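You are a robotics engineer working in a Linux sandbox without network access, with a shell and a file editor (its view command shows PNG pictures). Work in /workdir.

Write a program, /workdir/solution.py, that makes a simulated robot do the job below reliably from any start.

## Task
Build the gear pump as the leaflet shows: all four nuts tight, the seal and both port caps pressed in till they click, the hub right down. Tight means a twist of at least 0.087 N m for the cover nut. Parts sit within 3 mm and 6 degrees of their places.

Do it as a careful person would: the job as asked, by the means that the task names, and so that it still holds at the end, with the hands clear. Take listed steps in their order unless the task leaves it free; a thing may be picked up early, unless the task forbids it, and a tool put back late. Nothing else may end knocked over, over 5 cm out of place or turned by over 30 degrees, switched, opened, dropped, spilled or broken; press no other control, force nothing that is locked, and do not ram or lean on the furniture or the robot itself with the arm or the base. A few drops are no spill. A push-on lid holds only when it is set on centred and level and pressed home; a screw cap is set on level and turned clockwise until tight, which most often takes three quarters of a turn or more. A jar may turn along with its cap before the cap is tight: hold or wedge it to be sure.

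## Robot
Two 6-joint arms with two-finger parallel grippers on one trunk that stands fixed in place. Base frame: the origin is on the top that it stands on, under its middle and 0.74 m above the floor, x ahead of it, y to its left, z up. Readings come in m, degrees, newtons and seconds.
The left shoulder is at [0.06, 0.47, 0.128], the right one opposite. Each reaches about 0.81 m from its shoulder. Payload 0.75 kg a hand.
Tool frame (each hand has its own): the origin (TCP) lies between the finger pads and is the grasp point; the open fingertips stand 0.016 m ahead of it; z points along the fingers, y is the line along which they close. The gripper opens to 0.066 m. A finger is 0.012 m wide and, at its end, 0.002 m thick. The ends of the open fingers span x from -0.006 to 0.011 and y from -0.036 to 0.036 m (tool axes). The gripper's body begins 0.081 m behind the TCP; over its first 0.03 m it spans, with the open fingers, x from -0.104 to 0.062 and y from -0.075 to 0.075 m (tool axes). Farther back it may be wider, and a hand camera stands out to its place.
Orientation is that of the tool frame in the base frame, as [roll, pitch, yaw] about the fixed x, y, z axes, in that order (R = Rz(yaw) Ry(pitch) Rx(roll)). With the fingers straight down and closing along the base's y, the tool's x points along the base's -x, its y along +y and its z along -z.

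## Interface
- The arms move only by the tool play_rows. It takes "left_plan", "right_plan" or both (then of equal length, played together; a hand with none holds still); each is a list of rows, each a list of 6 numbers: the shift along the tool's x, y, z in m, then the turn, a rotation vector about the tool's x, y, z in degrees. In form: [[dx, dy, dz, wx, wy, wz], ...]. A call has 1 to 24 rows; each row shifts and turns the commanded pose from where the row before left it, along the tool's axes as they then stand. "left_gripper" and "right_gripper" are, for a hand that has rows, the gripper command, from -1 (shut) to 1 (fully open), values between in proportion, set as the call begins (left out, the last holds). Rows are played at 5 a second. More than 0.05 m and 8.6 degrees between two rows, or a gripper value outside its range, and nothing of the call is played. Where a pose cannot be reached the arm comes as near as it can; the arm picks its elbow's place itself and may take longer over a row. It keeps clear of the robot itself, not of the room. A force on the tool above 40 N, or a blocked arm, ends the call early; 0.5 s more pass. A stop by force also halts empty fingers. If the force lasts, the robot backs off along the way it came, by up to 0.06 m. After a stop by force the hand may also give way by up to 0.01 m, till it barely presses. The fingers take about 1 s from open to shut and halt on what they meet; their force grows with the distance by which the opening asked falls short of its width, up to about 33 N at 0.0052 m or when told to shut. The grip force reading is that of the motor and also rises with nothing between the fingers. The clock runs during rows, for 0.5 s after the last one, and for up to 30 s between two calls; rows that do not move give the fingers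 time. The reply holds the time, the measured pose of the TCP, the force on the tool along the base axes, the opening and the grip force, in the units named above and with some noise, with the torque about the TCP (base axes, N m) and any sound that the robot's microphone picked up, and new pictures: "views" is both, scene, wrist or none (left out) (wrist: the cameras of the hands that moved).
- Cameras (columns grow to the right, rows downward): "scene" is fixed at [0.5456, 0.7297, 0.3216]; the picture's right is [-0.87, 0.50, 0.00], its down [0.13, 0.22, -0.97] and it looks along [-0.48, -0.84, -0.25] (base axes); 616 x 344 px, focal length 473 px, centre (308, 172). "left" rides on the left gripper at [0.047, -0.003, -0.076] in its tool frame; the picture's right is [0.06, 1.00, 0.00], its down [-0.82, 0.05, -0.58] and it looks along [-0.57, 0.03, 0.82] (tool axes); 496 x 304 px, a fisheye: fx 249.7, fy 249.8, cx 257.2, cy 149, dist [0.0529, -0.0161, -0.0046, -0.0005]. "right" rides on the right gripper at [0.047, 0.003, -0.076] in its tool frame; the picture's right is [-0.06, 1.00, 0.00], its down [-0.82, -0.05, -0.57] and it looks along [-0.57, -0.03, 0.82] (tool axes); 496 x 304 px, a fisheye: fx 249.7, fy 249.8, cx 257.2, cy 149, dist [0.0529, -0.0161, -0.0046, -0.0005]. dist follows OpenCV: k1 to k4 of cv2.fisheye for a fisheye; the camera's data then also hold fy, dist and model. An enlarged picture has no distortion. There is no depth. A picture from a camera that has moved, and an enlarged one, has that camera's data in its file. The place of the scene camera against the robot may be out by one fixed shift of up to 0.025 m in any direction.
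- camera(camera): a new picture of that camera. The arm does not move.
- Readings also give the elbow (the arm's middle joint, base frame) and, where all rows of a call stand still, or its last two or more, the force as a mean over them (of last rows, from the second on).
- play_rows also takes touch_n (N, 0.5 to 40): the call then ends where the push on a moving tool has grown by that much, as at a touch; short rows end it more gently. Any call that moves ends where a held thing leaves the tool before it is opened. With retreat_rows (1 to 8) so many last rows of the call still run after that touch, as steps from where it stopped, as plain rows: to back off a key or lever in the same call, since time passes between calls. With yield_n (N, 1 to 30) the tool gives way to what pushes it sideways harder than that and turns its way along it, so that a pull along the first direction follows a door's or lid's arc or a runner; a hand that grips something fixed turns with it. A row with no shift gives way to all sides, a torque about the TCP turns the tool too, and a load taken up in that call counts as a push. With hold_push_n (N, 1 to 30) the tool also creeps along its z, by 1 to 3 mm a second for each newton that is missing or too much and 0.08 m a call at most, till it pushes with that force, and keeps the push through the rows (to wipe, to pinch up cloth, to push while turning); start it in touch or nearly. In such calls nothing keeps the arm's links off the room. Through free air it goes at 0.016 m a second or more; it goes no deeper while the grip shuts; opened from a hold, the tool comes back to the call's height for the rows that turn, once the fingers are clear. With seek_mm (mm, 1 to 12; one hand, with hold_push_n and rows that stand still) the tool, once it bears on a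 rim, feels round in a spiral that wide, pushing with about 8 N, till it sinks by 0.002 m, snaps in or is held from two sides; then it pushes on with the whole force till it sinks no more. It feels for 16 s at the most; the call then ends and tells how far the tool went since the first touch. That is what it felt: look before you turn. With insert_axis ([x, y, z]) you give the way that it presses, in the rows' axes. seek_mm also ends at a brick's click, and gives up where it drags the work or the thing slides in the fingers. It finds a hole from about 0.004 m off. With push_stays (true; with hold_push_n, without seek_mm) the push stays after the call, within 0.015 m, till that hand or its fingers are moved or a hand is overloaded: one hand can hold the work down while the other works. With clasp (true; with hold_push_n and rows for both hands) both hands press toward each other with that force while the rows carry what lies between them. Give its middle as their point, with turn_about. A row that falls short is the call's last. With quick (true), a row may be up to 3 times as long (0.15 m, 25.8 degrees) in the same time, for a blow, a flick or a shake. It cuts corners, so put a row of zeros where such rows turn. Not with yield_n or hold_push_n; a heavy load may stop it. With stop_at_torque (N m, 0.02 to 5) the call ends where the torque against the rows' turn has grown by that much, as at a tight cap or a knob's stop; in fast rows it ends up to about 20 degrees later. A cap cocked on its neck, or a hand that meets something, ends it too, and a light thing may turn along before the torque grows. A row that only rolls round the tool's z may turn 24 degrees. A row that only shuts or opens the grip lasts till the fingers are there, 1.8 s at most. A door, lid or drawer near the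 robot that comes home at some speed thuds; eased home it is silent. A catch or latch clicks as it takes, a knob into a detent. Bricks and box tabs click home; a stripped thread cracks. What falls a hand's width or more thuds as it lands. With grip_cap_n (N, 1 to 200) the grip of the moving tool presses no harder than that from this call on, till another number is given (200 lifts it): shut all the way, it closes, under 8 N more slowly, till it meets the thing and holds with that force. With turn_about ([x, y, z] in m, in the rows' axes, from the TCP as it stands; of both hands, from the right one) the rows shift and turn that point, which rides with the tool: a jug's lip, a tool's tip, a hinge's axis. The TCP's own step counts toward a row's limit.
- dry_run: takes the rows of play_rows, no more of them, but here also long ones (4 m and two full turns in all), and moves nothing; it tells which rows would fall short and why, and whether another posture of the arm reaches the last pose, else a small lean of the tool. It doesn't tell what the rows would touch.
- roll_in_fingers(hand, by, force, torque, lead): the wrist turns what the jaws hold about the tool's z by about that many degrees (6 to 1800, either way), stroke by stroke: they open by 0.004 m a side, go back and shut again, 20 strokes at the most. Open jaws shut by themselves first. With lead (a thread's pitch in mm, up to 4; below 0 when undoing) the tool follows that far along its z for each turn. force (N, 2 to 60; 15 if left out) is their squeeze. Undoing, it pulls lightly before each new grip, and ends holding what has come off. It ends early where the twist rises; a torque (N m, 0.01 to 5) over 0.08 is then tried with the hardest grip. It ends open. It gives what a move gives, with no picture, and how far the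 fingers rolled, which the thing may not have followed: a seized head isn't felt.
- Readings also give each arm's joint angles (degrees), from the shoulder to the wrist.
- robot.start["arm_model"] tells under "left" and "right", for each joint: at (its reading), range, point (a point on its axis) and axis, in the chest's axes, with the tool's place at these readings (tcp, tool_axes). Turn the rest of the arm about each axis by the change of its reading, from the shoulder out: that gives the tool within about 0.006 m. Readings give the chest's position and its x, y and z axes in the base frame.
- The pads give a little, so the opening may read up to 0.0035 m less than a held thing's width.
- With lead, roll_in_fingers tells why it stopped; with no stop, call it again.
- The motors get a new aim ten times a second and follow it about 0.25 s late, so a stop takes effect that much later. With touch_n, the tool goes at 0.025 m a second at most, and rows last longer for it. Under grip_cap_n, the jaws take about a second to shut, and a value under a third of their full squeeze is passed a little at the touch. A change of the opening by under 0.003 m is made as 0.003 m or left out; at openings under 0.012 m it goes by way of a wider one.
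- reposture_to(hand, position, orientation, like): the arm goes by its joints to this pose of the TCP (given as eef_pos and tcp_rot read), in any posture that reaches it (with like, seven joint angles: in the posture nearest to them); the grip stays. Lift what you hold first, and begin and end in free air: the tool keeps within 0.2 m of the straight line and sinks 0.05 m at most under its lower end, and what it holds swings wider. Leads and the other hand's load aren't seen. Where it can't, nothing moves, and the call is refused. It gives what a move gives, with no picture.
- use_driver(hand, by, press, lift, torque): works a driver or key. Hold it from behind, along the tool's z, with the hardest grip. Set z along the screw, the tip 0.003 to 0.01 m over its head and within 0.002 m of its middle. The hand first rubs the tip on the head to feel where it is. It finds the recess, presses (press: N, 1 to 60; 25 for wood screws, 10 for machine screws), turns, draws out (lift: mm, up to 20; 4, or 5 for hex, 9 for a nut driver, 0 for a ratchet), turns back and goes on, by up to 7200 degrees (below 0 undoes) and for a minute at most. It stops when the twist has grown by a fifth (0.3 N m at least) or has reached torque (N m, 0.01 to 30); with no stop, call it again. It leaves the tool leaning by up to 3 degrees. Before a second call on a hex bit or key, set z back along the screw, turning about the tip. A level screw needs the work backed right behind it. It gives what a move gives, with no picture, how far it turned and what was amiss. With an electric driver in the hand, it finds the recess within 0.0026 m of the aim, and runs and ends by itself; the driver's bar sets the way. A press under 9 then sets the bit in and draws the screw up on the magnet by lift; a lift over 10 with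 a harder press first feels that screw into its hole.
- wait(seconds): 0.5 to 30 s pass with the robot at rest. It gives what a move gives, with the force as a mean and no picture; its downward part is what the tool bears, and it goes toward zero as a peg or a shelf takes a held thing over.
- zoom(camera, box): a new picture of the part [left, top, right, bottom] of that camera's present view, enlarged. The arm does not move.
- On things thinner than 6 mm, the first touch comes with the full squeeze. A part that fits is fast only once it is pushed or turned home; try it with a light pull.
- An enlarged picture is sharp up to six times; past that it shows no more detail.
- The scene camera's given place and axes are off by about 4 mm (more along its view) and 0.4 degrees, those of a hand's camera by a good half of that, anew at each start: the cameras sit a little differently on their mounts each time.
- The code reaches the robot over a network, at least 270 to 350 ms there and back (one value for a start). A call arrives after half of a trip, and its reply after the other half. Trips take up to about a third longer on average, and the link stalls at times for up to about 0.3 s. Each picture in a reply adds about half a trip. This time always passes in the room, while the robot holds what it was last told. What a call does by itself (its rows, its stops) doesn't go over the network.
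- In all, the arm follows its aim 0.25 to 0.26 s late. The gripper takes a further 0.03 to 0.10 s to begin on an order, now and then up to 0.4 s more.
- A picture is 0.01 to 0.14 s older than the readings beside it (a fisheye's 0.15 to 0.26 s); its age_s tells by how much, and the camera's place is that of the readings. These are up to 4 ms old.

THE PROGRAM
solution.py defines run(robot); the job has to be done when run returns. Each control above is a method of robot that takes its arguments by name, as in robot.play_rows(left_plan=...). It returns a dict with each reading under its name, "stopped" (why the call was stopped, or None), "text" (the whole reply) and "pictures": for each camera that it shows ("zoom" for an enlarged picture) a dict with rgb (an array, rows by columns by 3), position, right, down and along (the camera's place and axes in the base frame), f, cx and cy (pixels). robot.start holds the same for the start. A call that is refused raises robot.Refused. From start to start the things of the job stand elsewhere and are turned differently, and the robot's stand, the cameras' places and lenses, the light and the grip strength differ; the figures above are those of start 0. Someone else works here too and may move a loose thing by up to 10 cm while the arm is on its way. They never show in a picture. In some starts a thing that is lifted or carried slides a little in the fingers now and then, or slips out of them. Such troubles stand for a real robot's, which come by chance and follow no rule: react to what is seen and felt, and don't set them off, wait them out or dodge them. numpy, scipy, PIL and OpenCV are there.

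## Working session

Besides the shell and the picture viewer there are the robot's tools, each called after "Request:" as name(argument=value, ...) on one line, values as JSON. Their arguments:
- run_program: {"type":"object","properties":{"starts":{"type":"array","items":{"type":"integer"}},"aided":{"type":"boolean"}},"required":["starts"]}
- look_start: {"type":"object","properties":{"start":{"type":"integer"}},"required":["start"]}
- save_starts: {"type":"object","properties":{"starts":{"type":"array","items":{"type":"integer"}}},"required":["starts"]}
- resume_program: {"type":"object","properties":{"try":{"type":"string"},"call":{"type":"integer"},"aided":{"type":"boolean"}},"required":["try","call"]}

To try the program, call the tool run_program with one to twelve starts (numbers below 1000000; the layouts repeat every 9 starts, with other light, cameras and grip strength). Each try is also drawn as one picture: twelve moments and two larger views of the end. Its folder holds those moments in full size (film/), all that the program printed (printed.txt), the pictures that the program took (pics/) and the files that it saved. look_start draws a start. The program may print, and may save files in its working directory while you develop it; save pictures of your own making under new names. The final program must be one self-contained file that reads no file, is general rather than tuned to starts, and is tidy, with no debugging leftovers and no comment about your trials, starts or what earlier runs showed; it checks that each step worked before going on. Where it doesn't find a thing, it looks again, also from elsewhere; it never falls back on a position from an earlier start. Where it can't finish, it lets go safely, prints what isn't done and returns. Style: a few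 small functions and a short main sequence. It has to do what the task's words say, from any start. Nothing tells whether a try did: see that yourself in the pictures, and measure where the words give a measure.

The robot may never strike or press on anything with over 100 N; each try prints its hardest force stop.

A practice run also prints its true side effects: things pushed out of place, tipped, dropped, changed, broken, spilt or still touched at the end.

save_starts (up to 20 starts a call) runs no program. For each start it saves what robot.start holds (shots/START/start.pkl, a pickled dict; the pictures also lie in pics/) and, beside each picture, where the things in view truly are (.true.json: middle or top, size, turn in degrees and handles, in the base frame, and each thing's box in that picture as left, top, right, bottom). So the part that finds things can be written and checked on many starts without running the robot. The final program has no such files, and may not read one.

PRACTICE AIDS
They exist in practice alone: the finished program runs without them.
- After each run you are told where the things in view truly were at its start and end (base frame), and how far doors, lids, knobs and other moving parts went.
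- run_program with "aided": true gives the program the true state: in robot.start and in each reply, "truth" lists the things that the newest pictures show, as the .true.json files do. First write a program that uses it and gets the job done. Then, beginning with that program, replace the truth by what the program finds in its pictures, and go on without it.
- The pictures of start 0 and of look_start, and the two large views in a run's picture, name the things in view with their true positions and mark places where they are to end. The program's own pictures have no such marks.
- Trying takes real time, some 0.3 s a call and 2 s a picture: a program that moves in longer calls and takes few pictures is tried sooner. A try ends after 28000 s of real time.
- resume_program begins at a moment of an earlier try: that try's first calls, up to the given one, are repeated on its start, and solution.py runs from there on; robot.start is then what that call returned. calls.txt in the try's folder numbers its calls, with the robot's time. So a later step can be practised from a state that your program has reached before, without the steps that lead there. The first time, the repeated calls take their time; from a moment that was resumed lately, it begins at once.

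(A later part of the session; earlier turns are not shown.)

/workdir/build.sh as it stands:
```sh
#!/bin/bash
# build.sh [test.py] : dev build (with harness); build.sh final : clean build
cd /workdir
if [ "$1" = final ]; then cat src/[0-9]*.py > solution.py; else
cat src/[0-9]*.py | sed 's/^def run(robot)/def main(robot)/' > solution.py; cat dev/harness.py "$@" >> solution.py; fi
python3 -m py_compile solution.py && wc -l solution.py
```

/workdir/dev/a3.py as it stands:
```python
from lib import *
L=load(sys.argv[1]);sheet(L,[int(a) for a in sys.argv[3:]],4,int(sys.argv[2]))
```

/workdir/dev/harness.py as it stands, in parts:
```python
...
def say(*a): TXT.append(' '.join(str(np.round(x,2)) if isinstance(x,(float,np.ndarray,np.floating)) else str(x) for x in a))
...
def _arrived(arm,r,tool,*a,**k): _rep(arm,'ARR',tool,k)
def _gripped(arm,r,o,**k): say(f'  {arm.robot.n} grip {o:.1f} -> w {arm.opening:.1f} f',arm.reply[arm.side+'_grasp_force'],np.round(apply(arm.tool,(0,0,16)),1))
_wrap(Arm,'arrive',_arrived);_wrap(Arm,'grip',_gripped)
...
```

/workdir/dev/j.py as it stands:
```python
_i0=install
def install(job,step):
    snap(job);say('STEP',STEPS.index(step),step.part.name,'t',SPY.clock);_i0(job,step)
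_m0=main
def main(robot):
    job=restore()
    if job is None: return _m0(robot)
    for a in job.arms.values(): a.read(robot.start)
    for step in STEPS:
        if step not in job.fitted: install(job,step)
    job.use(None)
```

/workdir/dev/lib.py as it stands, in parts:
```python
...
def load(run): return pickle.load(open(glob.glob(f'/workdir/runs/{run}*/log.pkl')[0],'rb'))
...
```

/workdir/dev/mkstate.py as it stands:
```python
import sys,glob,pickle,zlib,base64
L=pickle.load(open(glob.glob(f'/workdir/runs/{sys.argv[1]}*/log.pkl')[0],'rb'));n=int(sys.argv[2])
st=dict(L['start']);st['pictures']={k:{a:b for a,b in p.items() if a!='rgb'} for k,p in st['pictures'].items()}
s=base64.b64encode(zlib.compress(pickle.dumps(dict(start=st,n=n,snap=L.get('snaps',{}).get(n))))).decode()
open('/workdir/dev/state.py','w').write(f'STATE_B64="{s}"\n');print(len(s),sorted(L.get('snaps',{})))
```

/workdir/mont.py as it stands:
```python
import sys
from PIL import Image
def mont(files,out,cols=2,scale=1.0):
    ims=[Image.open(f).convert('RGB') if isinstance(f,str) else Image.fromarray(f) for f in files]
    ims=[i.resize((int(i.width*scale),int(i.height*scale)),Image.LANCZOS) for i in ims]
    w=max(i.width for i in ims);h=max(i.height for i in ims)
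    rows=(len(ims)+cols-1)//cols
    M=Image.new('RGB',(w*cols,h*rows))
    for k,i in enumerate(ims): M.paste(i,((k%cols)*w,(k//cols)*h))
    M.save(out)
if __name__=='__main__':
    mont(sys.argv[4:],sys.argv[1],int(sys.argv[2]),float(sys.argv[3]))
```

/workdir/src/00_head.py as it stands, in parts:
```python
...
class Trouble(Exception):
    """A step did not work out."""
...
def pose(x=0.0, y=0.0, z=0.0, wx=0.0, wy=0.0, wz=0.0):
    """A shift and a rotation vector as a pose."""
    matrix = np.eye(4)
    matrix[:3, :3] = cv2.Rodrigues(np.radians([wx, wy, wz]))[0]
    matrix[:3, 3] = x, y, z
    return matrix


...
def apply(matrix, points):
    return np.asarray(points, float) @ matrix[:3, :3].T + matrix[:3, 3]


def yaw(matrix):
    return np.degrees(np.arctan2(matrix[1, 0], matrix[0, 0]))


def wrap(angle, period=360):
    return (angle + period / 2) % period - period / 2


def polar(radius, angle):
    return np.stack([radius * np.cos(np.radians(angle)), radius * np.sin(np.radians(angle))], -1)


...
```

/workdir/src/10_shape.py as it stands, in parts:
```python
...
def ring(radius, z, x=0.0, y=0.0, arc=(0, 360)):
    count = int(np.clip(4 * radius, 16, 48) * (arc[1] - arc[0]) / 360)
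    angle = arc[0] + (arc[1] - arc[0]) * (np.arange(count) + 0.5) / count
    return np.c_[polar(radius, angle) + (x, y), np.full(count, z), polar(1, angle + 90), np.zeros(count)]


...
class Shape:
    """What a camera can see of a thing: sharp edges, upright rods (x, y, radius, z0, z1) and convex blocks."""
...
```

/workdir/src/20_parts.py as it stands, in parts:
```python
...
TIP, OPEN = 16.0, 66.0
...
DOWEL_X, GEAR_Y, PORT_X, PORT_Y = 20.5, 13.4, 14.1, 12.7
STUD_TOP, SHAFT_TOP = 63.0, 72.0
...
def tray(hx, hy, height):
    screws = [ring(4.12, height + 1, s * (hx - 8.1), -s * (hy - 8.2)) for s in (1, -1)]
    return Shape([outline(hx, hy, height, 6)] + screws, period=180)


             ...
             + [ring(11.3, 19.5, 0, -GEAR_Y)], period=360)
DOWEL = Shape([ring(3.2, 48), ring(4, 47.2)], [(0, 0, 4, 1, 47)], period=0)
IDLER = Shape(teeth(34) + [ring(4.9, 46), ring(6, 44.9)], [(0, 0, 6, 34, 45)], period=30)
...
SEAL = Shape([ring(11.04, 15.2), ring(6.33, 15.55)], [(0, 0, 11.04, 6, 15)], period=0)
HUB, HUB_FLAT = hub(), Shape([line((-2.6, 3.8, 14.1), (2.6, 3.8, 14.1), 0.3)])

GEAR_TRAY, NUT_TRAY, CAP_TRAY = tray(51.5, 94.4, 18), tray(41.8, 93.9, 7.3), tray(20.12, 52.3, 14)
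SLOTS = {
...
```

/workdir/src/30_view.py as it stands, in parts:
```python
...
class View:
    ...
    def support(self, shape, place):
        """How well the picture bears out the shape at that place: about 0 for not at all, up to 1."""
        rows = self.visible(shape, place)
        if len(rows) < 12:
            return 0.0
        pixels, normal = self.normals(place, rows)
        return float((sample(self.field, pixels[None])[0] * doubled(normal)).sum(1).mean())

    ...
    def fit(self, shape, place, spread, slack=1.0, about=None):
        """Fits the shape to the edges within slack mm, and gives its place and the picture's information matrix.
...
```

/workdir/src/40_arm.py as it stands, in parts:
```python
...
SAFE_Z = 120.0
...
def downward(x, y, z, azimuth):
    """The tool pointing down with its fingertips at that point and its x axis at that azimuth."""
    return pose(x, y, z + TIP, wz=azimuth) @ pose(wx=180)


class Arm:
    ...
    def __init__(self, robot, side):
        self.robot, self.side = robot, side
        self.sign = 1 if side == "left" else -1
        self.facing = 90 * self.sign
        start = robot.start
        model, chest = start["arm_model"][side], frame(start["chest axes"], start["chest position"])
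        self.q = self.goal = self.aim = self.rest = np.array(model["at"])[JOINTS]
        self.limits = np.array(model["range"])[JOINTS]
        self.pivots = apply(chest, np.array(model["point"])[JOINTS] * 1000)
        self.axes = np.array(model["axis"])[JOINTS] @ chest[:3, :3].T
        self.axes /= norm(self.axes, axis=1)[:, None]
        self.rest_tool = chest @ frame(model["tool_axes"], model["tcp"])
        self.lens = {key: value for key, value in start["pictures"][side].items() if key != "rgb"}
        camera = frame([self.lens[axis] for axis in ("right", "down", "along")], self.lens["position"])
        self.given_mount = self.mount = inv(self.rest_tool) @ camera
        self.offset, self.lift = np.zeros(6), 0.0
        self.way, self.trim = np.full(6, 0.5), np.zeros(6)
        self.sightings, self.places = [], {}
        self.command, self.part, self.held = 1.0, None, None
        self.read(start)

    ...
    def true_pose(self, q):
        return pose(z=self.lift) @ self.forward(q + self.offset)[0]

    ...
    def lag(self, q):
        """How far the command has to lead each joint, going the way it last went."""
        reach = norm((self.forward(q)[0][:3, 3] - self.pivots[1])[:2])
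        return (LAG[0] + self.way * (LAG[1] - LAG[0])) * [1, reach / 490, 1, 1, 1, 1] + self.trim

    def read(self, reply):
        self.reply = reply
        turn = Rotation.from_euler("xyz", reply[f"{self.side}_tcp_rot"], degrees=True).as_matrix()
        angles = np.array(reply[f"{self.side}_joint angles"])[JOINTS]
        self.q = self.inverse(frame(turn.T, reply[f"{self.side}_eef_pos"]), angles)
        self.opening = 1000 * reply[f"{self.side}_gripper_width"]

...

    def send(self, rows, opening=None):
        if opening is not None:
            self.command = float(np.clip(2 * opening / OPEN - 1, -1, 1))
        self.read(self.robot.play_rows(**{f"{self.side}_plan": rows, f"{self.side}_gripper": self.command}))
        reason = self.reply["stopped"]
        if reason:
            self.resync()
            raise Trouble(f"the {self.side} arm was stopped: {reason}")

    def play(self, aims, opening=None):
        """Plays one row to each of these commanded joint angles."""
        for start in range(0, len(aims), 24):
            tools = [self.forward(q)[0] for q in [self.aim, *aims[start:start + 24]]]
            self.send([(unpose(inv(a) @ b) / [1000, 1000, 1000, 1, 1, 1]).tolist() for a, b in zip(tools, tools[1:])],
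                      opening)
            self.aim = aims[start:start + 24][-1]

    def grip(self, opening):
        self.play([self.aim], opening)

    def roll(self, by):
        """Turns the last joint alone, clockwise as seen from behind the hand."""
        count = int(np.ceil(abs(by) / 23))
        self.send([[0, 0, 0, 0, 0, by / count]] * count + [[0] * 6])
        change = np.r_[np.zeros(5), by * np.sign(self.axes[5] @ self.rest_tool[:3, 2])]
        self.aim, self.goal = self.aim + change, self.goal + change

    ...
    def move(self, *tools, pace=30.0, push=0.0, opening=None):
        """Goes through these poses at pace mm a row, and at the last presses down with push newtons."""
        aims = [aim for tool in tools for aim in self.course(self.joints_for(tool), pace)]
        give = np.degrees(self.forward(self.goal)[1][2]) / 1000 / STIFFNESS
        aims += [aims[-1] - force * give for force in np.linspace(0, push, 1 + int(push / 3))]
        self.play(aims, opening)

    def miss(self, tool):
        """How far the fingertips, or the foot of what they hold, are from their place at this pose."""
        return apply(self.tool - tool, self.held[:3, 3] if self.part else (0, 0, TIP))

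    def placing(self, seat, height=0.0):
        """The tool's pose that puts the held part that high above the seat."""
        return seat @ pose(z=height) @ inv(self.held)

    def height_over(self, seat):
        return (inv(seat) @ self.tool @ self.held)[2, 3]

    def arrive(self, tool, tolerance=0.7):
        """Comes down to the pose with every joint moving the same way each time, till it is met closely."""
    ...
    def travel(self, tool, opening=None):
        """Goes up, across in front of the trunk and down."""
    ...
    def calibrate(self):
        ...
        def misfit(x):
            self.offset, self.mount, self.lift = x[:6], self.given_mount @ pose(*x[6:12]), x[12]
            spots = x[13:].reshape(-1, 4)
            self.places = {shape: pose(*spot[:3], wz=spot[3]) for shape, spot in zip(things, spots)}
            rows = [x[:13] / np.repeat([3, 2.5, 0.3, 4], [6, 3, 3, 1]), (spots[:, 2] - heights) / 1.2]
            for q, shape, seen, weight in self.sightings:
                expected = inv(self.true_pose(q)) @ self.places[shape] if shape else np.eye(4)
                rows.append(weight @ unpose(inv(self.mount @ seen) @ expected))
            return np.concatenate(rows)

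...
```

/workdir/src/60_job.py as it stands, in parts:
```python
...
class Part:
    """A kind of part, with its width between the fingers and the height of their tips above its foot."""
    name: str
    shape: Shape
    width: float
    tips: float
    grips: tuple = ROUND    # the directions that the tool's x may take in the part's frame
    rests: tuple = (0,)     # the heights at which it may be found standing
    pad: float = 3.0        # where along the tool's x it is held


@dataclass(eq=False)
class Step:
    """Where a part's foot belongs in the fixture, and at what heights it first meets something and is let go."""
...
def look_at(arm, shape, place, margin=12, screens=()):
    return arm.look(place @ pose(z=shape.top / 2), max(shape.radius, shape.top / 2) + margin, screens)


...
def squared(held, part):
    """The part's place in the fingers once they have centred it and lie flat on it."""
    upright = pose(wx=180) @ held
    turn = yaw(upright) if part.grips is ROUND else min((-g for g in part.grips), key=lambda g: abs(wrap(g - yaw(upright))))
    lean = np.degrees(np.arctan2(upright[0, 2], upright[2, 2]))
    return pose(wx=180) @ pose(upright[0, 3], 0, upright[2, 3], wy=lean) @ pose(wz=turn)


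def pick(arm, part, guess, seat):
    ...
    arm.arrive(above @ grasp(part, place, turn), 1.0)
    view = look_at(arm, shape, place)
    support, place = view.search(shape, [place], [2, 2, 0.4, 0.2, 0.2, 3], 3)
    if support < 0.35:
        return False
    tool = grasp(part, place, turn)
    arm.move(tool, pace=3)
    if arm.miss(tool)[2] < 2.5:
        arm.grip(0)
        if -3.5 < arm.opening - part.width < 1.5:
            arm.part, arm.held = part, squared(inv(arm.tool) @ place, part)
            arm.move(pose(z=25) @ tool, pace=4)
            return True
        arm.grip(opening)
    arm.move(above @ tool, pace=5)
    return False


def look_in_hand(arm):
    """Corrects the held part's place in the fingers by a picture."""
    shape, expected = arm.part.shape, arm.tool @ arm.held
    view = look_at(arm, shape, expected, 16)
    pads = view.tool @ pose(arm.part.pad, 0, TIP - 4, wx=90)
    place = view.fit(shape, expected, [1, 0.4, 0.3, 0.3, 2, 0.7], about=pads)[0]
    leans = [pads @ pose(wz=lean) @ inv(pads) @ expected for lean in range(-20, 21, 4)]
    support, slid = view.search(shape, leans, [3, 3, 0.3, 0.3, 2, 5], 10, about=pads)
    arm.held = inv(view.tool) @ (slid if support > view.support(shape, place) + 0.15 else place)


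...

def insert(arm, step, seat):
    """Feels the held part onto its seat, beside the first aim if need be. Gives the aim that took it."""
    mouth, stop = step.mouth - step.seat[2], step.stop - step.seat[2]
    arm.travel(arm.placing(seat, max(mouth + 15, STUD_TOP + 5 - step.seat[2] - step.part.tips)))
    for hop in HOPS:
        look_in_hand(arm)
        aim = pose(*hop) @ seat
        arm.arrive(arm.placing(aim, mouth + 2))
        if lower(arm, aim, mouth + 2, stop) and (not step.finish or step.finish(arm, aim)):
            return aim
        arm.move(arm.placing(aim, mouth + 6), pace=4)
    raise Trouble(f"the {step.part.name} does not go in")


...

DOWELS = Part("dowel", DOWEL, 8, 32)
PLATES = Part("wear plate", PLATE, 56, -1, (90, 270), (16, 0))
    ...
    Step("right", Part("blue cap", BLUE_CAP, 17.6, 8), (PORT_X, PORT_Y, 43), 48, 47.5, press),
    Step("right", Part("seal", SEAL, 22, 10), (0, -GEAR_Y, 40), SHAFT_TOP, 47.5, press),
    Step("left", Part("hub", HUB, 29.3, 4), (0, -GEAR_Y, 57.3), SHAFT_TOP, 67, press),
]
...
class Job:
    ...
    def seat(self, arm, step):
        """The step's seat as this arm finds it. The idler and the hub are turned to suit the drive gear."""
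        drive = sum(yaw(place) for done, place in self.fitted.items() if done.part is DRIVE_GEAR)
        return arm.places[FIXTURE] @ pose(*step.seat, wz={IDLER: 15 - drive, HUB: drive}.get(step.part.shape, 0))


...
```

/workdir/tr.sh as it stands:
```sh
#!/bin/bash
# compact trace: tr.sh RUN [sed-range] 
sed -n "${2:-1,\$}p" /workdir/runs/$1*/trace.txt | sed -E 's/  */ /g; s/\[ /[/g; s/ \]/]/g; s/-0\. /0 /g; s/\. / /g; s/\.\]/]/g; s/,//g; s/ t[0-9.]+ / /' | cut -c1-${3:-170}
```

```bash
cd /workdir; cp -r src /tmp/src021; python3 - <<'E'
import re
def sub(f,a,b):
    s=open(f).read();assert s.count(a)==1,(f,a,s.count(a));open(f,'w').write(s.replace(a,b))
sub('src/20_parts.py','tray(41.8, 93.9, 7.3)','tray(41.9, 95, 7.3)')
sub('src/20_parts.py','Shape([ring(3.2, 48), ring(4, 47.2)], [(0, 0, 4, 1, 47)], period=0)','Shape([ring(2.8, 48), ring(4, 46.8), ring(4, 1.2)], [(0, 0, 4, 1.2, 46.8)], period=0)')
sub('src/40_arm.py','(spots[:, 2] - heights) / 1.2]','(spots[:, 2] - heights) / 2.5]')
sub('src/40_arm.py','''    def send(self, rows, opening=None):
        if opening is not None:
            self.command = float(np.clip(2 * opening / OPEN - 1, -1, 1))
        self.read(self.robot.play_rows(**{f"{self.side}_plan": rows, f"{self.side}_gripper": self.command}))
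        reason = self.reply["stopped"]
''','''    def send(self, rows, opening=None, **options):
        if opening is not None:
            self.command = float(np.clip(2 * opening / OPEN - 1, -1, 1))
        self.read(self.robot.play_rows(**{f"{self.side}_plan": rows, f"{self.side}_gripper": self.command}, **options))
        self.clicked |= "snap" in self.reply.get("heard", "")
        reason = self.reply["stopped"]
''')
sub('src/40_arm.py','''    def grip(self, opening):
        self.play([self.aim], opening)
''','''    def grip(self, opening, force=200):
        self.send([[0] * 6], opening, grip_cap_n=force)
''')
sub('src/40_arm.py','self.command, self.part, self.held = 1.0, None, None','self.command, self.part, self.held, self.clicked = 1.0, None, None, False')
s=open('src/60_job.py').read()
a=s.index('def look_in_hand');b=s.index('DOWELS = Part')
s=s[:a]+'''def look_in_hand(arm, grasped):
    """Corrects the held part's place in the fingers by a picture: it may have slid along them."""
    shape = arm.part.shape
    view = look_at(arm, shape, arm.tool @ grasped, 16)
    pads = view.tool @ pose(arm.part.pad, 0, TIP - 4)
    guesses = [view.tool @ pose(z=slide) @ grasped for slide in (-2.5, 0, 2.5, 5, 7.5)]
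    places = [view.fit(shape, guess, [0.4, 0.3, 1.2, 0.3, 1.5, 2.5], 0.7, pads)[0] for guess in guesses]
    arm.held = inv(view.tool) @ max(places, key=lambda place: view.support(shape, place)
                                    - 0.02 * norm((place - guesses[1])[:3, 3]))


def lower(arm, seat, mouth, stop):
    """Takes the held part down its seat's axis, with a push where it binds. Tells whether it got to the stop."""
    height, pace = max(mouth - 5.5, stop), 1.5
    while True:
        tool = arm.placing(seat, height)
        arm.move(tool, pace=pace)
        if arm.miss(tool)[2] > 2 and arm.height_over(seat) < mouth - 2.5:
            arm.move(tool, push=max(13 - arm.miss(tool)[2], 3))
            arm.move(tool, pace=pace)
        if arm.miss(tool)[2] > 2.5 or height == stop:
            return arm.miss(tool)[2] <= 2.5
        height, pace = max(height - 12, stop), 2.2


HOPS = [(0, 0, 0), (1, 0, 0), (-1, 0, 0), (0, 0, 1), (0, 0, -1), (0, 1, 0), (0, -1, 0), (1, 1, -1), (-1, -1, 1),
        (1, -1, 1), (-1, 1, -1), (2, 0, 0), (-2, 0, 0), (0, 0, 2), (0, 0, -2)]


def insert(arm, step, seat):
    """Feels the held part onto its seat, beside the first aim if need be, and lets it go there."""
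    mouth, stop, grasped = step.mouth - step.seat[2], step.stop - step.seat[2], arm.held
    arm.travel(arm.placing(seat, max(mouth + 15, STUD_TOP + 5 - step.seat[2] - step.part.tips)))
    for along, across, turn in HOPS:
        look_in_hand(arm, grasped)
        aim = pose(*polar(along, yaw(arm.tool)) + polar(across, yaw(arm.tool) + 90)) @ seat @ pose(wz=turn * step.part.play)
        arm.arrive(arm.placing(aim, mouth + 5))
        if lower(arm, aim, mouth, stop) and (not step.finish or step.finish(arm, aim)):
            return let_go(arm, step.part)
        arm.move(arm.placing(aim, mouth + 9), pace=4)
    raise Trouble(f"the {step.part.name} does not go in")


def let_go(arm, part):
    arm.part = None
    arm.grip(min(part.width + 8, OPEN))
    arm.move(pose(z=max(SAFE_Z - 5 + TIP - arm.tool[2, 3], 20)) @ arm.true_pose(arm.goal), pace=8)


def settle(arm, seat):
    """Sets the part down with a light push."""
    arm.move(arm.placing(seat), push=6)
    arm.move(arm.placing(seat, arm.height_over(seat)))
    return True


def push_till_click(arm, tool):
    """Pushes down harder and harder till there is a click, along the upright through that pose."""
    for force in 6, 12, 18, 24, 30, 0:
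        arm.move(pose(z=arm.miss(tool)[2] - 0.5) @ tool, push=0 if arm.clicked else force)
        if arm.clicked and arm.miss(tool)[2] < 99 and force != 6:
            pass
        say("   press", force, arm.miss(tool), arm.clicked)
    return arm.clicked


def press(arm, seat):
    """Presses the held cap in."""
    return push_till_click(arm, arm.placing(seat))


def press_rim(arm, seat):
    """Lets the seal go, so that it is round, and presses it in with a fingertip on either side of the shaft."""
    tool = downward(*seat[:2, 3], seat[2, 3] + SEAL.top, yaw(arm.tool)) @ pose(x=-3.5)
    arm.part = None
    arm.grip(30)
    arm.move(pose(z=20) @ tool, pace=4)
    arm.grip(15)
    arm.arrive(pose(z=12) @ tool)
    arm.move(pose(z=7) @ tool, pace=1.5)
    if not push_till_click(arm, tool):
        raise Trouble("the seal does not click")
    return True


def screw(arm, seat):
    """Runs the nut down its stud with the fingers, half a turn at a time, till it is tight."""
    arm.move(arm.placing(seat, 6), pace=1, push=3)
    arm.roll(wrap(yaw(arm.tool) - 60))
    arm.part = None
    arm.grip(18)
    arm.move(pose(z=5.5) @ downward(*seat[:3, 3], 60), pace=2)
    arm.way = np.full(6, 0.5)
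    arm.play([arm.goal + arm.lag(arm.goal)])
    turned, idle, twist = 0, [0.07], 0
    while turned < 3600:
        arm.roll(-180)
        arm.grip(0)
        width, end = arm.opening, turned + 180
        while turned < end:
            by = min(end - turned, 180 if turned < 1980 else 30 if twist < 0.04 else 10)
            arm.roll(by)
            turned += by
            reading = arm.reply[f"{arm.side}_wrist_torque"][2]
            twist = reading - np.median(idle)
            say("   nut", turned, reading, arm.opening, apply(inv(seat) @ arm.tool, (0, 0, TIP)))
            if twist > 0.15 or twist > 0.07 and arm.opening > width + 0.35:
                arm.roll(-3)
                return True
            if twist < 0.04:
                idle.append(reading)
        arm.grip(18)
    raise Trouble("the nut does not come tight")


'''+s[b:]
open('src/60_job.py','w').write(s)
sub('src/60_job.py','''    for force in 6, 12, 18, 24, 30, 0:
        arm.move(pose(z=arm.miss(tool)[2] - 0.5) @ tool, push=0 if arm.clicked else force)
        if arm.clicked and arm.miss(tool)[2] < 99 and force != 6:
            pass
        say("   press", force, arm.miss(tool), arm.clicked)
    return arm.clicked
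''','''    for force in 6, 12, 18, 24, 30:
        done = arm.clicked
        arm.move(pose(z=arm.miss(tool)[2] - 0.5) @ tool, push=force)
        say("   press", force, arm.miss(tool), arm.clicked)
        if done:
            break
    arm.move(pose(z=arm.miss(tool)[2]) @ tool)
    return arm.clicked
''')
sub('src/60_job.py','''    pad: float = 3.0        # where along the tool's x it is held
''','''    pad: float = 3.0        # where along the tool's x it is held
    play: float = 0.0       # by how much it is turned when it does not go in
    squeeze: float = 200
    sure: float = 0.4       # the support at which a picture is taken to show it
''')
sub('src/60_job.py','''        arm.grip(0)
        if -3.5 < arm.opening - part.width < 1.5:
            arm.part, arm.held = part, squared(inv(arm.tool) @ place, part)
''','''        arm.grip(0, part.squeeze)
        if -3.5 < arm.opening - part.width < 1.5:
            arm.part, arm.held, arm.clicked = part, squared(inv(arm.tool) @ place, part), False
''')
sub('src/60_job.py','Part("seal", SEAL, 22, 10), (0, -GEAR_Y, 40), SHAFT_TOP, 47.5, press)','Part("seal", SEAL, 22, 8.5, squeeze=5), (0, -GEAR_Y, 40), SHAFT_TOP, 49.5, press_rim)')
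sub('src/60_job.py','Part("hub", HUB, 29.3, 4), (0, -GEAR_Y, 57.3), SHAFT_TOP, 67, press)','Part("hub", HUB, 29.3, 4, play=5), (0, -GEAR_Y, 57.3), SHAFT_TOP, 58.5, settle)')
sub('src/60_job.py','''    insert(arm, step, seat)
    let_go(arm)
''','''    insert(arm, step, seat)
''')
E
python3 dev/mkstate.py 021_start4 860; ./build.sh dev/state.py dev/j.py
```

```text
21628 [46, 69, 90, 116, 145, 171, 192, 227, 257, 277, 296, 315, 335, 449, 553, 672, 800, 832, 860]
1099 solution.py
```

```bash
cd /workdir; cat >> dev/j.py <<'E'
_r0=restore
def restore():
    job=_r0()
    if job:
        for a in job.arms.values(): a.__dict__.setdefault('clicked',False)
    return job
E
./build.sh dev/state.py dev/j.py
```

```text
1105 solution.py
```

Request:
resume_program(try="021_start4", call=860, aided=true)

```text
start 4: the program ran to its end; ended at 1926 s after 9 calls; force stops 0; side effects: gear seal is still touched; picture: runs/022_start4/film.png
truly, at the start (base frame, m): idler gear middle [0.069, -0.21, 0.027], turned 90.0 degrees; dowel pin middle [0.02, -0.242, 0.028], turned 90.0 degrees; wear plate middle [0.169, -0.305, 0.018], turned 87.0 degrees; dowel pin middle [0.02, -0.178, 0.028], turned 90.0 degrees; wear plate middle [0.17, -0.171, 0.018], turned 90.0 degrees; thick washer middle [0.123, 0.171, 0.018], turned 90.0 degrees; thick washer middle [0.123, 0.217, 0.018], turned 90.0 degrees; thick washer middle [0.123, 0.263, 0.018], turned 90.0 degrees; thick washer middle [0.123, 0.309, 0.018], turned 90.0 degrees; gear case middle [0.269, -0.094, 0.01], turned 111.0 degrees; front cover middle [0.002, 0.153, 0.01], turned 67.0 degrees; coupling hub middle [0.033, 0.282, 0.011], turned 89.0 degrees; cover nut middle [0.167, 0.171, 0.021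], turned 90.0 degrees; cover nut middle [0.181, 0.23, 0.013], turned 84.0 degrees; cover nut middle [0.175, 0.277, 0.013], turned 70.0 degrees; cover nut middle [0.167, 0.309, 0.021], turned 90.0 degrees
truly, at the end (base frame, m): drive gear middle [0.115, 0.002, 0.062], turned 90.0 degrees; wear plate middle [0.115, 0.015, 0.056], turned 90.0 degrees; wear plate middle [0.115, 0.015, 0.032], turned 90.0 degrees; thick washer middle [0.097, -0.022, 0.079], turned -78.0 degrees; thick washer middle [0.097, 0.052, 0.079], turned 90.0 degrees; thick washer middle [0.133, -0.022, 0.079], turned -77.0 degrees; gear case middle [0.115, 0.015, 0.044], turned 90.0 degrees; front cover middle [0.115, 0.015, 0.068], turned 90.0 degrees; coupling hub middle [0.033, 0.282, 0.011], turned 89.0 degrees; cover nut middle [0.097, -0.022, 0.085], turned 98.0 degrees; cover nut middle [0.133, 0.052, 0.085], turned 97.0 degrees; cover nut middle [0.097, 0.052, 0.085], turned 35.0 degrees; cover nut middle [0.133, -0.022, 0.085], turned 94.0 degrees; shaft seal middle [0.069, -0.146, 0.02], turned 91.0 degrees; port cap middle [0.101, 0.028, 0.08], turned 90.0 degrees; port cap middle [0.129, 0.028, 0.08], turned 91.0 degrees
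^^^^^^^^
  File "solution.py", line 1091, in install
    snap(job);say('STEP',STEPS.index(step),step.part.name,'t',SPY.clock);_i0(job,step)
                                                                         ~~~^^^^^^^^^^
  File "solution.py", line 994, in install
    if not any(pick(arm, part, guess, seat) for guess in leads(job, arm, part)):
           ~~~^^^^^^^^^^^^^^^^^^^^^^^^^^^^^^^^^^^^^^^^^^^^^^^^^^^^^^^^^^^^^^^^^
  File "solution.py", line 994, in <genexpr>
    if not any(pick(arm, part, guess, seat) for guess in leads(job, arm, part)):
               ~~~~^^^^^^^^^^^^^^^^^^^^^^^^
  File "solution.py", line 798, in pick
    arm.grip(0, part.squeeze)
    ~~~~~~~~^^^^^^^^^^^^^^^^^
  File "solution.py", line 1031, in g
    r=f(self,*a,**k);after(self,r,*a,**k);return r
                     ~~~~~^^^^^^^^^^^^^^^
TypeError: _gripped() takes 3 positional arguments but 4 were given

calls 869 clock 1925.6 real 19
```

```bash
cd /workdir; sed -i 's/def _gripped(arm,r,o,\*\*k)/def _gripped(arm,r,o,*a,**k)/' dev/harness.py; ./build.sh dev/state.py dev/j.py
```

```text
1105 solution.py
```

Request:
resume_program(try="021_start4", call=860, aided=true)

```text
start 4: the program ran to its end; ended at 2075 s after 65 calls; force stops 0; side effects: none; picture: runs/023_start4/film.png
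truly, at the start (base frame, m): idler gear middle [0.069, -0.21, 0.027], turned 90.0 degrees; dowel pin middle [0.02, -0.242, 0.028], turned 90.0 degrees; wear plate middle [0.169, -0.305, 0.018], turned 87.0 degrees; dowel pin middle [0.02, -0.178, 0.028], turned 90.0 degrees; wear plate middle [0.17, -0.171, 0.018], turned 90.0 degrees; thick washer middle [0.123, 0.171, 0.018], turned 90.0 degrees; thick washer middle [0.123, 0.217, 0.018], turned 90.0 degrees; thick washer middle [0.123, 0.263, 0.018], turned 90.0 degrees; thick washer middle [0.123, 0.309, 0.018], turned 90.0 degrees; gear case middle [0.269, -0.094, 0.01], turned 111.0 degrees; front cover middle [0.002, 0.153, 0.01], turned 67.0 degrees; coupling hub middle [0.033, 0.282, 0.011], turned 89.0 degrees; cover nut middle [0.167, 0.171, 0.021], turned 90.0 degrees; cover nut middle [0.181, 0.23, 0.013], turned 84.0 degrees; cover nut middle [0.175, 0.277, 0.013], turned 70.0 degrees; cover nut middle [0.167, 0.309, 0.021], turned 90.0 degrees
truly, at the end (base frame, m): drive gear middle [0.115, 0.002, 0.062], turned 89.0 degrees; wear plate middle [0.115, 0.015, 0.056], turned 90.0 degrees; wear plate middle [0.115, 0.015, 0.032], turned 90.0 degrees; thick washer middle [0.097, -0.022, 0.079], turned -78.0 degrees; thick washer middle [0.133, -0.022, 0.079], turned -77.0 degrees; gear case middle [0.115, 0.015, 0.044], turned 90.0 degrees; front cover middle [0.115, 0.015, 0.068], turned 90.0 degrees; coupling hub middle [0.115, 0.002, 0.098], turned 89.0 degrees; cover nut middle [0.097, -0.022, 0.085], turned 98.0 degrees; cover nut middle [0.133, 0.052, 0.085], turned 97.0 degrees; cover nut middle [0.097, 0.052, 0.085], turned 35.0 degrees; cover nut middle [0.133, -0.022, 0.085], turned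 94.0 degrees; shaft seal middle [0.115, 0.001, 0.077], turned 88.0 degrees; port cap middle [0.101, 0.028, 0.08], turned 90.0 degrees; port cap middle [0.129, 0.028, 0.08], turned 91.0 degrees; nut driver middle [0.247, 0.186, 0.015], turned -99.0 degrees
calls 925 clock 2074.4 real 218
```

```bash
cd /workdir; ./tr.sh 023 | grep -v "look f" | head -120
```

```text
SNAP 860
STEP 18 seal t 1903.9
 861 r mv [73.8 -150 51.5] err [1.3 -3 -3.8] [0.3 0.2 0.4] F [0.6 0.9 2.8] w 65.4 
 search@862 SEAL [73.1 -149 11.4 -1.6] d [-0.7 1 0.5 0 0 -0] sup 0.96
 863 r mv [73.2 -146 43.9] err [0.5 -4.7 -4.4] [0.1 0.5 0.7] F [0.9 -1.1 2.0] w 33.5 
 866 r ARR [73.2 -146 29.9] err [-0.4 -0.5 -1.8] [-0.1 0.1 0] F [0.5 0.9 2.2] w 33.5 
 search@867 SEAL [73.2 -149.1 11.8 -1.6] d [0.1 -0.1 0.4 0.1 0 -0] sup 0.96
 868 r mv [73.3 -146.1 20.3] err [-0.6 -0.3 -1.8] [-0.2 0.1 0.1] F [-0.3 1.4 2.9] w 33.5 
 869 grip 0.0 -> w 20.1 f 5.0 [72.8 -147.5 17.1]
 870 r mv [73.3 -146.1 45.3] err [-1.2 -2.6 -4] [-0.3 0.1 0] F [0.8 -0.5 -3.5] w 20.1 
 871 r mv [121.4 -1 122] err [-0.9 -3.2 -2.4] [-0.6 0 -0.9] F [-0.7 -3.1 0.5] w 20.1 
 fit@872 SEAL [120.3 -5.9 114.3 -1.1] d [-0.1 -0.1 -2.5 -0.2 0 0.2] sup 0.56
 fit@872 SEAL [120.4 -5.4 113.6 -1.3] d [-0.1 0.4 -0.6 0.3 0 0.1] sup 0.59
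 fit@872 SEAL [120.5 -5.1 113.2 -1.3] d [0 0.8 1.4 0.8 0 0] sup 0.62
 fit@872 SEAL [120.4 -6 108.9 -1.2] d [-0.1 -0.1 -0.4 -0.7 0 0.2] sup 0.29
 fit@872 SEAL [120.5 -5.8 107 -1.5] d [0.1 0.1 0.2 -2.1 0 -0.1] sup 0.27
 875 r ARR [121.4 -1.7 113] err [-0.1 -0.7 0.1] [-0.1 -0.2 -0.5] F [0.7 1.6 2.5] w 20.1 
 876 r mv [121.4 -1.7 102.5] err [-1.2 -0.3 1.9] [0 0.1 -0.5] F [-0.1 1.7 3.1] w 20.1 
 877 r mv [121.4 -1.7 90.5] err [-1.7 0.4 0.8] [0 0.2 -0.5] F [0.8 0.4 3.1] w 21.1 
 878 r mv [121.4 -1.7 85.5] err [-1.4 0.3 0.9] [0 0.1 -0.5] F [0.6 -0.1 1.8] w 21.1 
 879 grip 30.0 -> w 30.1 f 0.0 [120.7 -1.5 85.6]
 880 r mv [121.4 0.9 105.2] err [-2.3 -1.5 -1.9] [-0.7 0.2 -0.1] F [-0.3 0.0 -3.5] w 30.1 
 881 grip 15.0 -> w 15.2 f 0.0 [120 0.6 106.4]
 883 r ARR [121.4 0.9 97.2] err [0 0.8 -0] [-0.1 0.1 0.1] F [0.1 0.9 2.8] w 15.2 
 884 r mv [121.4 0.9 92.2] err [-0.2 1.1 -0.2] [-0.1 0.1 0] F [0.2 1.3 2.3] w 15.2 
 885 r mv [121.4 0.9 91.5] err [-0.3 -0.7 -4.3] [-0.8 -0.2 -0.1] F [0.8 -0.9 5.5] w 15.2 {'push': 6}
 press 6 [-0.29 -0.72 2.06] False
 886 r mv [121.4 0.9 86.8] err [-0.5 -0.5 0.3] [-0.4 -0.3 -0.1] F [0.4 -1.3 14.4] w 15.2 {'push': 12}
 press 12 [-0.48 -0.48 1.85] False
 887 r mv [121.4 0.9 86.5] err [-0.4 -0.4 0.3] [-0.1 -0.6 -0] F [-0.4 2.4 21.0] w 15.2 {'push': 18}
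 press 18 [-0.43 -0.37 1.67] False
 # 888 play_rows heard: snap
 888 r mv [121.4 0.9 86.4] err [-0.2 -0.6 -0.4] [-0.7 -0.8 0.1] F [-0.7 -3.6 25.7] w 15.2 {'push': 24}
 press 24 [-0.21 -0.61 0.76] True
 889 r mv [121.4 0.9 85.5] err [0 -0.7 0.5] [-0.5 -0.8 0.1] F [-1.3 0.2 29.4] w 15.5 {'push': 30}
 press 30 [-0.02 -0.66 0.75] True
 890 r mv [121.4 0.9 85.9] err [-0.3 -0.6 0.3] [-0.5 -0.1 -0.4] F [0.7 -2.8 3.7] w 15.2 
 891 grip 30.0 -> w 30.1 f 0.0 [119.3 -0.1 83.1]
 892 r mv [121.4 0.9 117.8] err [-2.9 -0.8 -2.4] [-0.5 0.1 -0.2] F [0.3 0.3 -3.3] w 30.1 
 893 r mv [121.4 -12.6 115] err [0.5 0.8 -1.2] [-0.5 0.1 -0.5] F [0.4 8.7 0.2] w 66.0 
 search@894 SEAL [120.5 -3 70.7 -0.5] d [-0.9 -0.4 -15 -0.1 0 0] sup 0.8
CHECK seal 0.8 [-0.88 -0.4 1.04 -0.06 -0.05 0.01]
SNAP 894
STEP 19 hub t 1987.9
 896 r mv [300 -430 200] err [-8.4 2.4 -14.6] [-0.3 2.1 -0.3] F [-3.9 0.0 -2.7] w 66.0 
 897 l mv [140 330 220] err [1.6 4.9 -6.3] [0.4 0.4 0.4] F [1.1 0.7 -2.6] w 66.0 
 search@898 HUB [35.4 286.2 0 0.4] d [-0.2 0.4 0 0 0 -179.6] sup 0.82
 899 l mv [35.4 286.2 46.8] err [1.7 -0.8 -1.4] [-0.5 -0.1 -0] F [0.7 -1.2 1.5] w 66.0 
 search@900 HUB [35.5 287.9 0.2 0.2] d [-0.1 -1.7 0.2 0.1 -0.1 179.8] sup 0.92
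 901 l mv [35.5 284.9 39] err [0.9 -1.1 -1.6] [-0.5 0 -0.3] F [0.1 -1.1 3.2] w 40.9 
 905 l ARR [35.5 284.9 25] err [0.9 0.6 0.3] [0.1 0 0] F [1.5 -0.4 1.8] w 40.9 
 search@906 HUB [35.6 288.9 0.4 0.7] d [0.1 1 0.1 0 -0.1 0.4] sup 0.91
 907 l mv [35.6 285.9 4.4] err [-0.2 -0.7 -0.3] [0.1 -0.1 -0.3] F [0.1 -0.5 2.0] w 40.9 
 908 grip 0.0 -> w 28.8 f 30.9 [35.5 285.6 3.6]
 909 l mv [35.6 285.9 29.4] err [0.3 2.9 -2.2] [0.1 -0.2 0.3] F [0.7 0.1 -3.6] w 28.8 
 911 l mv [121.3 4.3 119.2] err [-2.8 6.4 -0] [1.3 0 0.6] F [-0.8 6.9 -1.9] w 28.8 
 fit@912 HUB [118.5 13.6 114.6 0.5] d [0 -0.5 -3.8 1 0 -0.6] sup 0.69
 fit@912 HUB [118.5 14.3 115.8 0.9] d [0 0.3 -0.2 -0.2 -0.1 -0.2] sup 0.82
 fit@912 HUB [118.5 14.3 115.7 1] d [0 0.2 2.2 -0.2 -0.1 -0.1] sup 0.82
 fit@912 HUB [118.6 13.9 111.9 6] d [0 -0.2 0.9 -3.3 0 4.9] sup 0.15
 fit@912 HUB [118.5 14.5 109 0.6] d [0 0.3 0.6 -0.2 0 -0.5] sup 0.2
 915 l ARR [121.4 4 109.5] err [0 0.4 1] [-0.2 0.1 -0.2] F [-0.7 -1.3 3.6] w 28.8 
 916 l mv [121.4 4 99] err [-1.1 0.2 -0.5] [0 0.1 0.3] F [-0.2 -0.7 2.2] w 28.8 
 917 l mv [121.4 4 91] err [-1.1 0.4 0.1] [0 0 0.4] F [0.9 -1.1 2.0] w 28.8 
 918 l mv [121.4 4 89.8] err [-0.7 0.4 1.1] [0 -0.2 0.3] F [-0.3 3.2 9.3] w 28.8 {'push': 6}
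 919 l mv [121.4 4 90.9] err [-1 0.7 0.1] [0.1 -0.1 0.3] F [0.4 2.0 4.2] w 28.8 
 920 grip 37.3 -> w 37.8 f 0.1 [120.2 4.9 90.5]
 921 l mv [121.4 4 115.4] err [-1.5 2 -3.3] [0.2 0 0.4] F [0.6 0.2 -3.6] w 37.8 
 922 l mv [121.3 17.6 115] err [-1 0.8 -1.4] [0.1 0.1 0.1] F [1.2 -8.6 1.1] w 65.7 
 search@923 HUB [121.1 8.3 87.4 0.7] d [-0.2 0.7 -6.9 0.6 0 0.2] sup 0.84
CHECK hub 0.84 [-0.22 0.74 1.09 0.55 0.02 0.18]
 925 l mv [300 430 200] err [-5.3 0 -9.2] [-0.2 1.2 -0.3] F [-4.1 0.1 -4.4] w 65.7 
```

View /workdir/runs/023_start4/film.png

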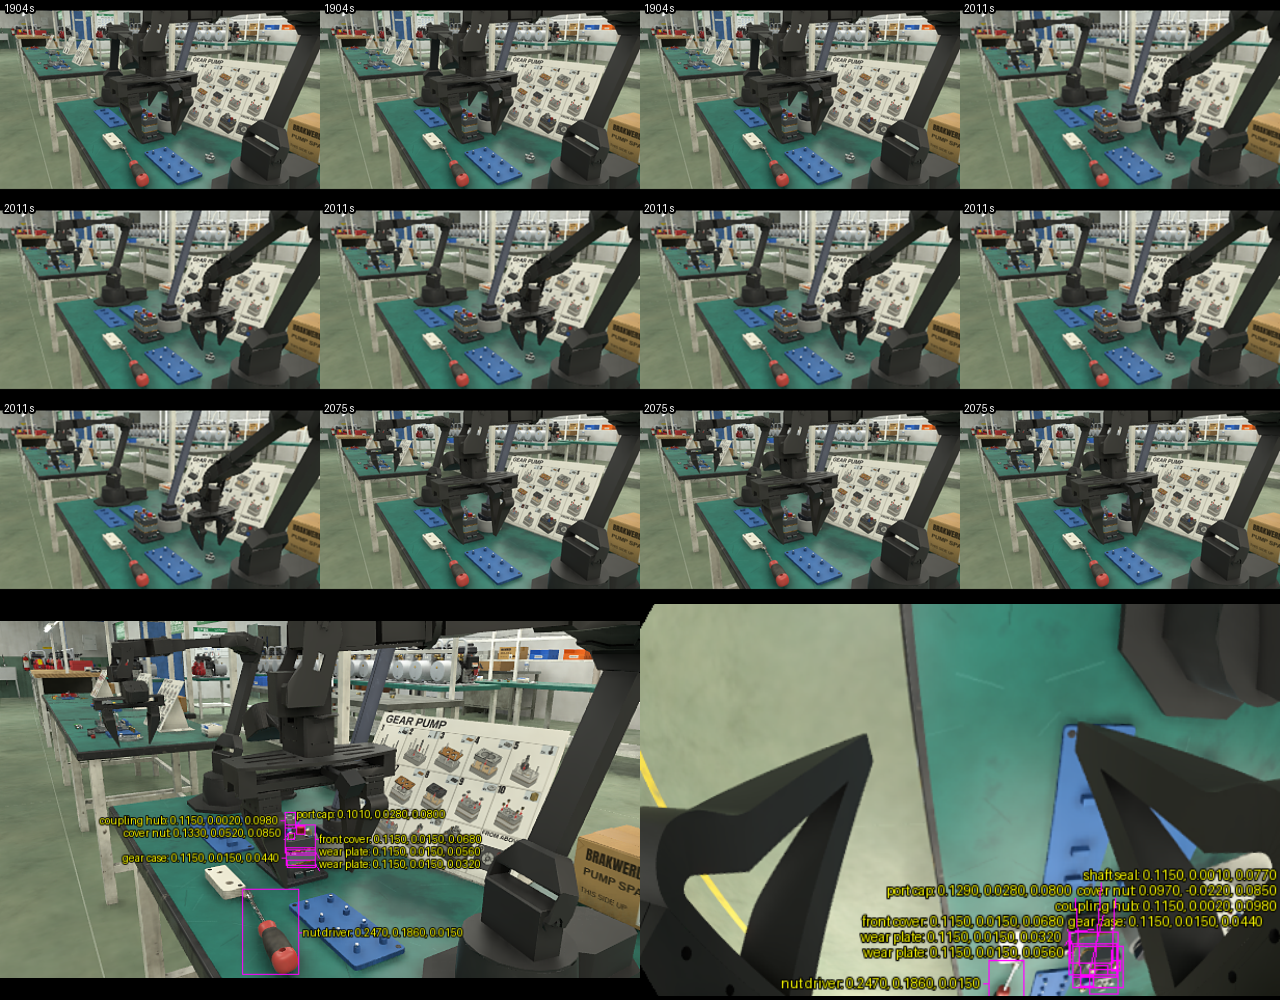

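```bash
cd /workdir/dev; python3 a3.py 023 380 872 894 912 923
```

```text
(no output)
```

View /tmp/a.png

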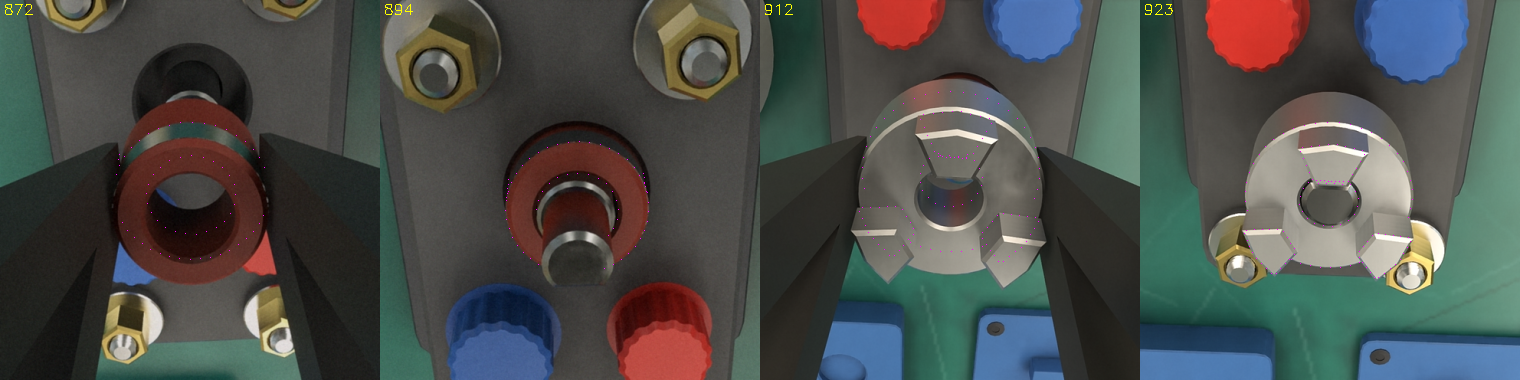

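```bash
cd /workdir; ls runs/007_start3/pics runs/008_start12/pics | grep png | tr '\n' ' '; python3 - <<'E'
import glob,cv2,sys
from mont import mont
import numpy as np
fs=sorted(glob.glob('runs/008_start12/pics/*.png'))
ims=[]
for f in fs[:24]:
    im=cv2.imread(f)[...,::-1];im=cv2.resize(im,(250,250)).copy();cv2.putText(im,f.split('/')[-1][:8],(3,14),0,.5,(255,255,0),1);ims.append(im)
mont(ims,'/tmp/a.png',6)
E
```

```text
000_left.png 000_right.png 000_scene.png 000_left.png 000_right.png 000_scene.png 
```

View /tmp/a.png

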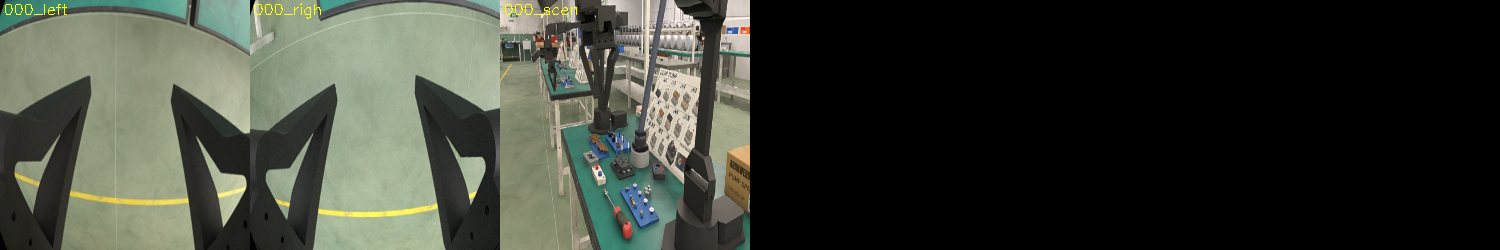

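```bash
cd /workdir; ls runs/007_start3 runs/008_start12; python3 - <<'E'
import glob,cv2,sys,pickle
from mont import mont
import numpy as np
ims=[]
for r in ['008_start12']:
    L=pickle.load(open(glob.glob(f'runs/{r}/*.pkl')[0],'rb'))
    log=L['log'] if isinstance(L,dict) else L
    for i,e in enumerate(log):
        p=(e.get('r') or e).get('pictures',{}).get('zoom')
        if p:
            im=cv2.resize(p['rgb'],(250,250),interpolation=cv2.INTER_AREA).copy();cv2.putText(im,str(i),(3,14),0,.5,(255,255,0),1);ims.append(im)
print(len(ims));mont(ims[:24],'/tmp/a.png',6)
E
```

```text
runs/007_start3:
calls.txt
film
film.png
log.pkl
pics
printed.txt
solution.py

runs/008_start12:
calls.txt
film
film.png
log.pkl
pics
printed.txt
solution.py
0Traceback (most recent call last):
  File "<stdin>", line 12, in <module>
  File "/workdir/mont.py", line 6, in mont
    w=max(i.width for i in ims);h=max(i.height for i in ims)
ValueError: max() iterable argument is empty
```

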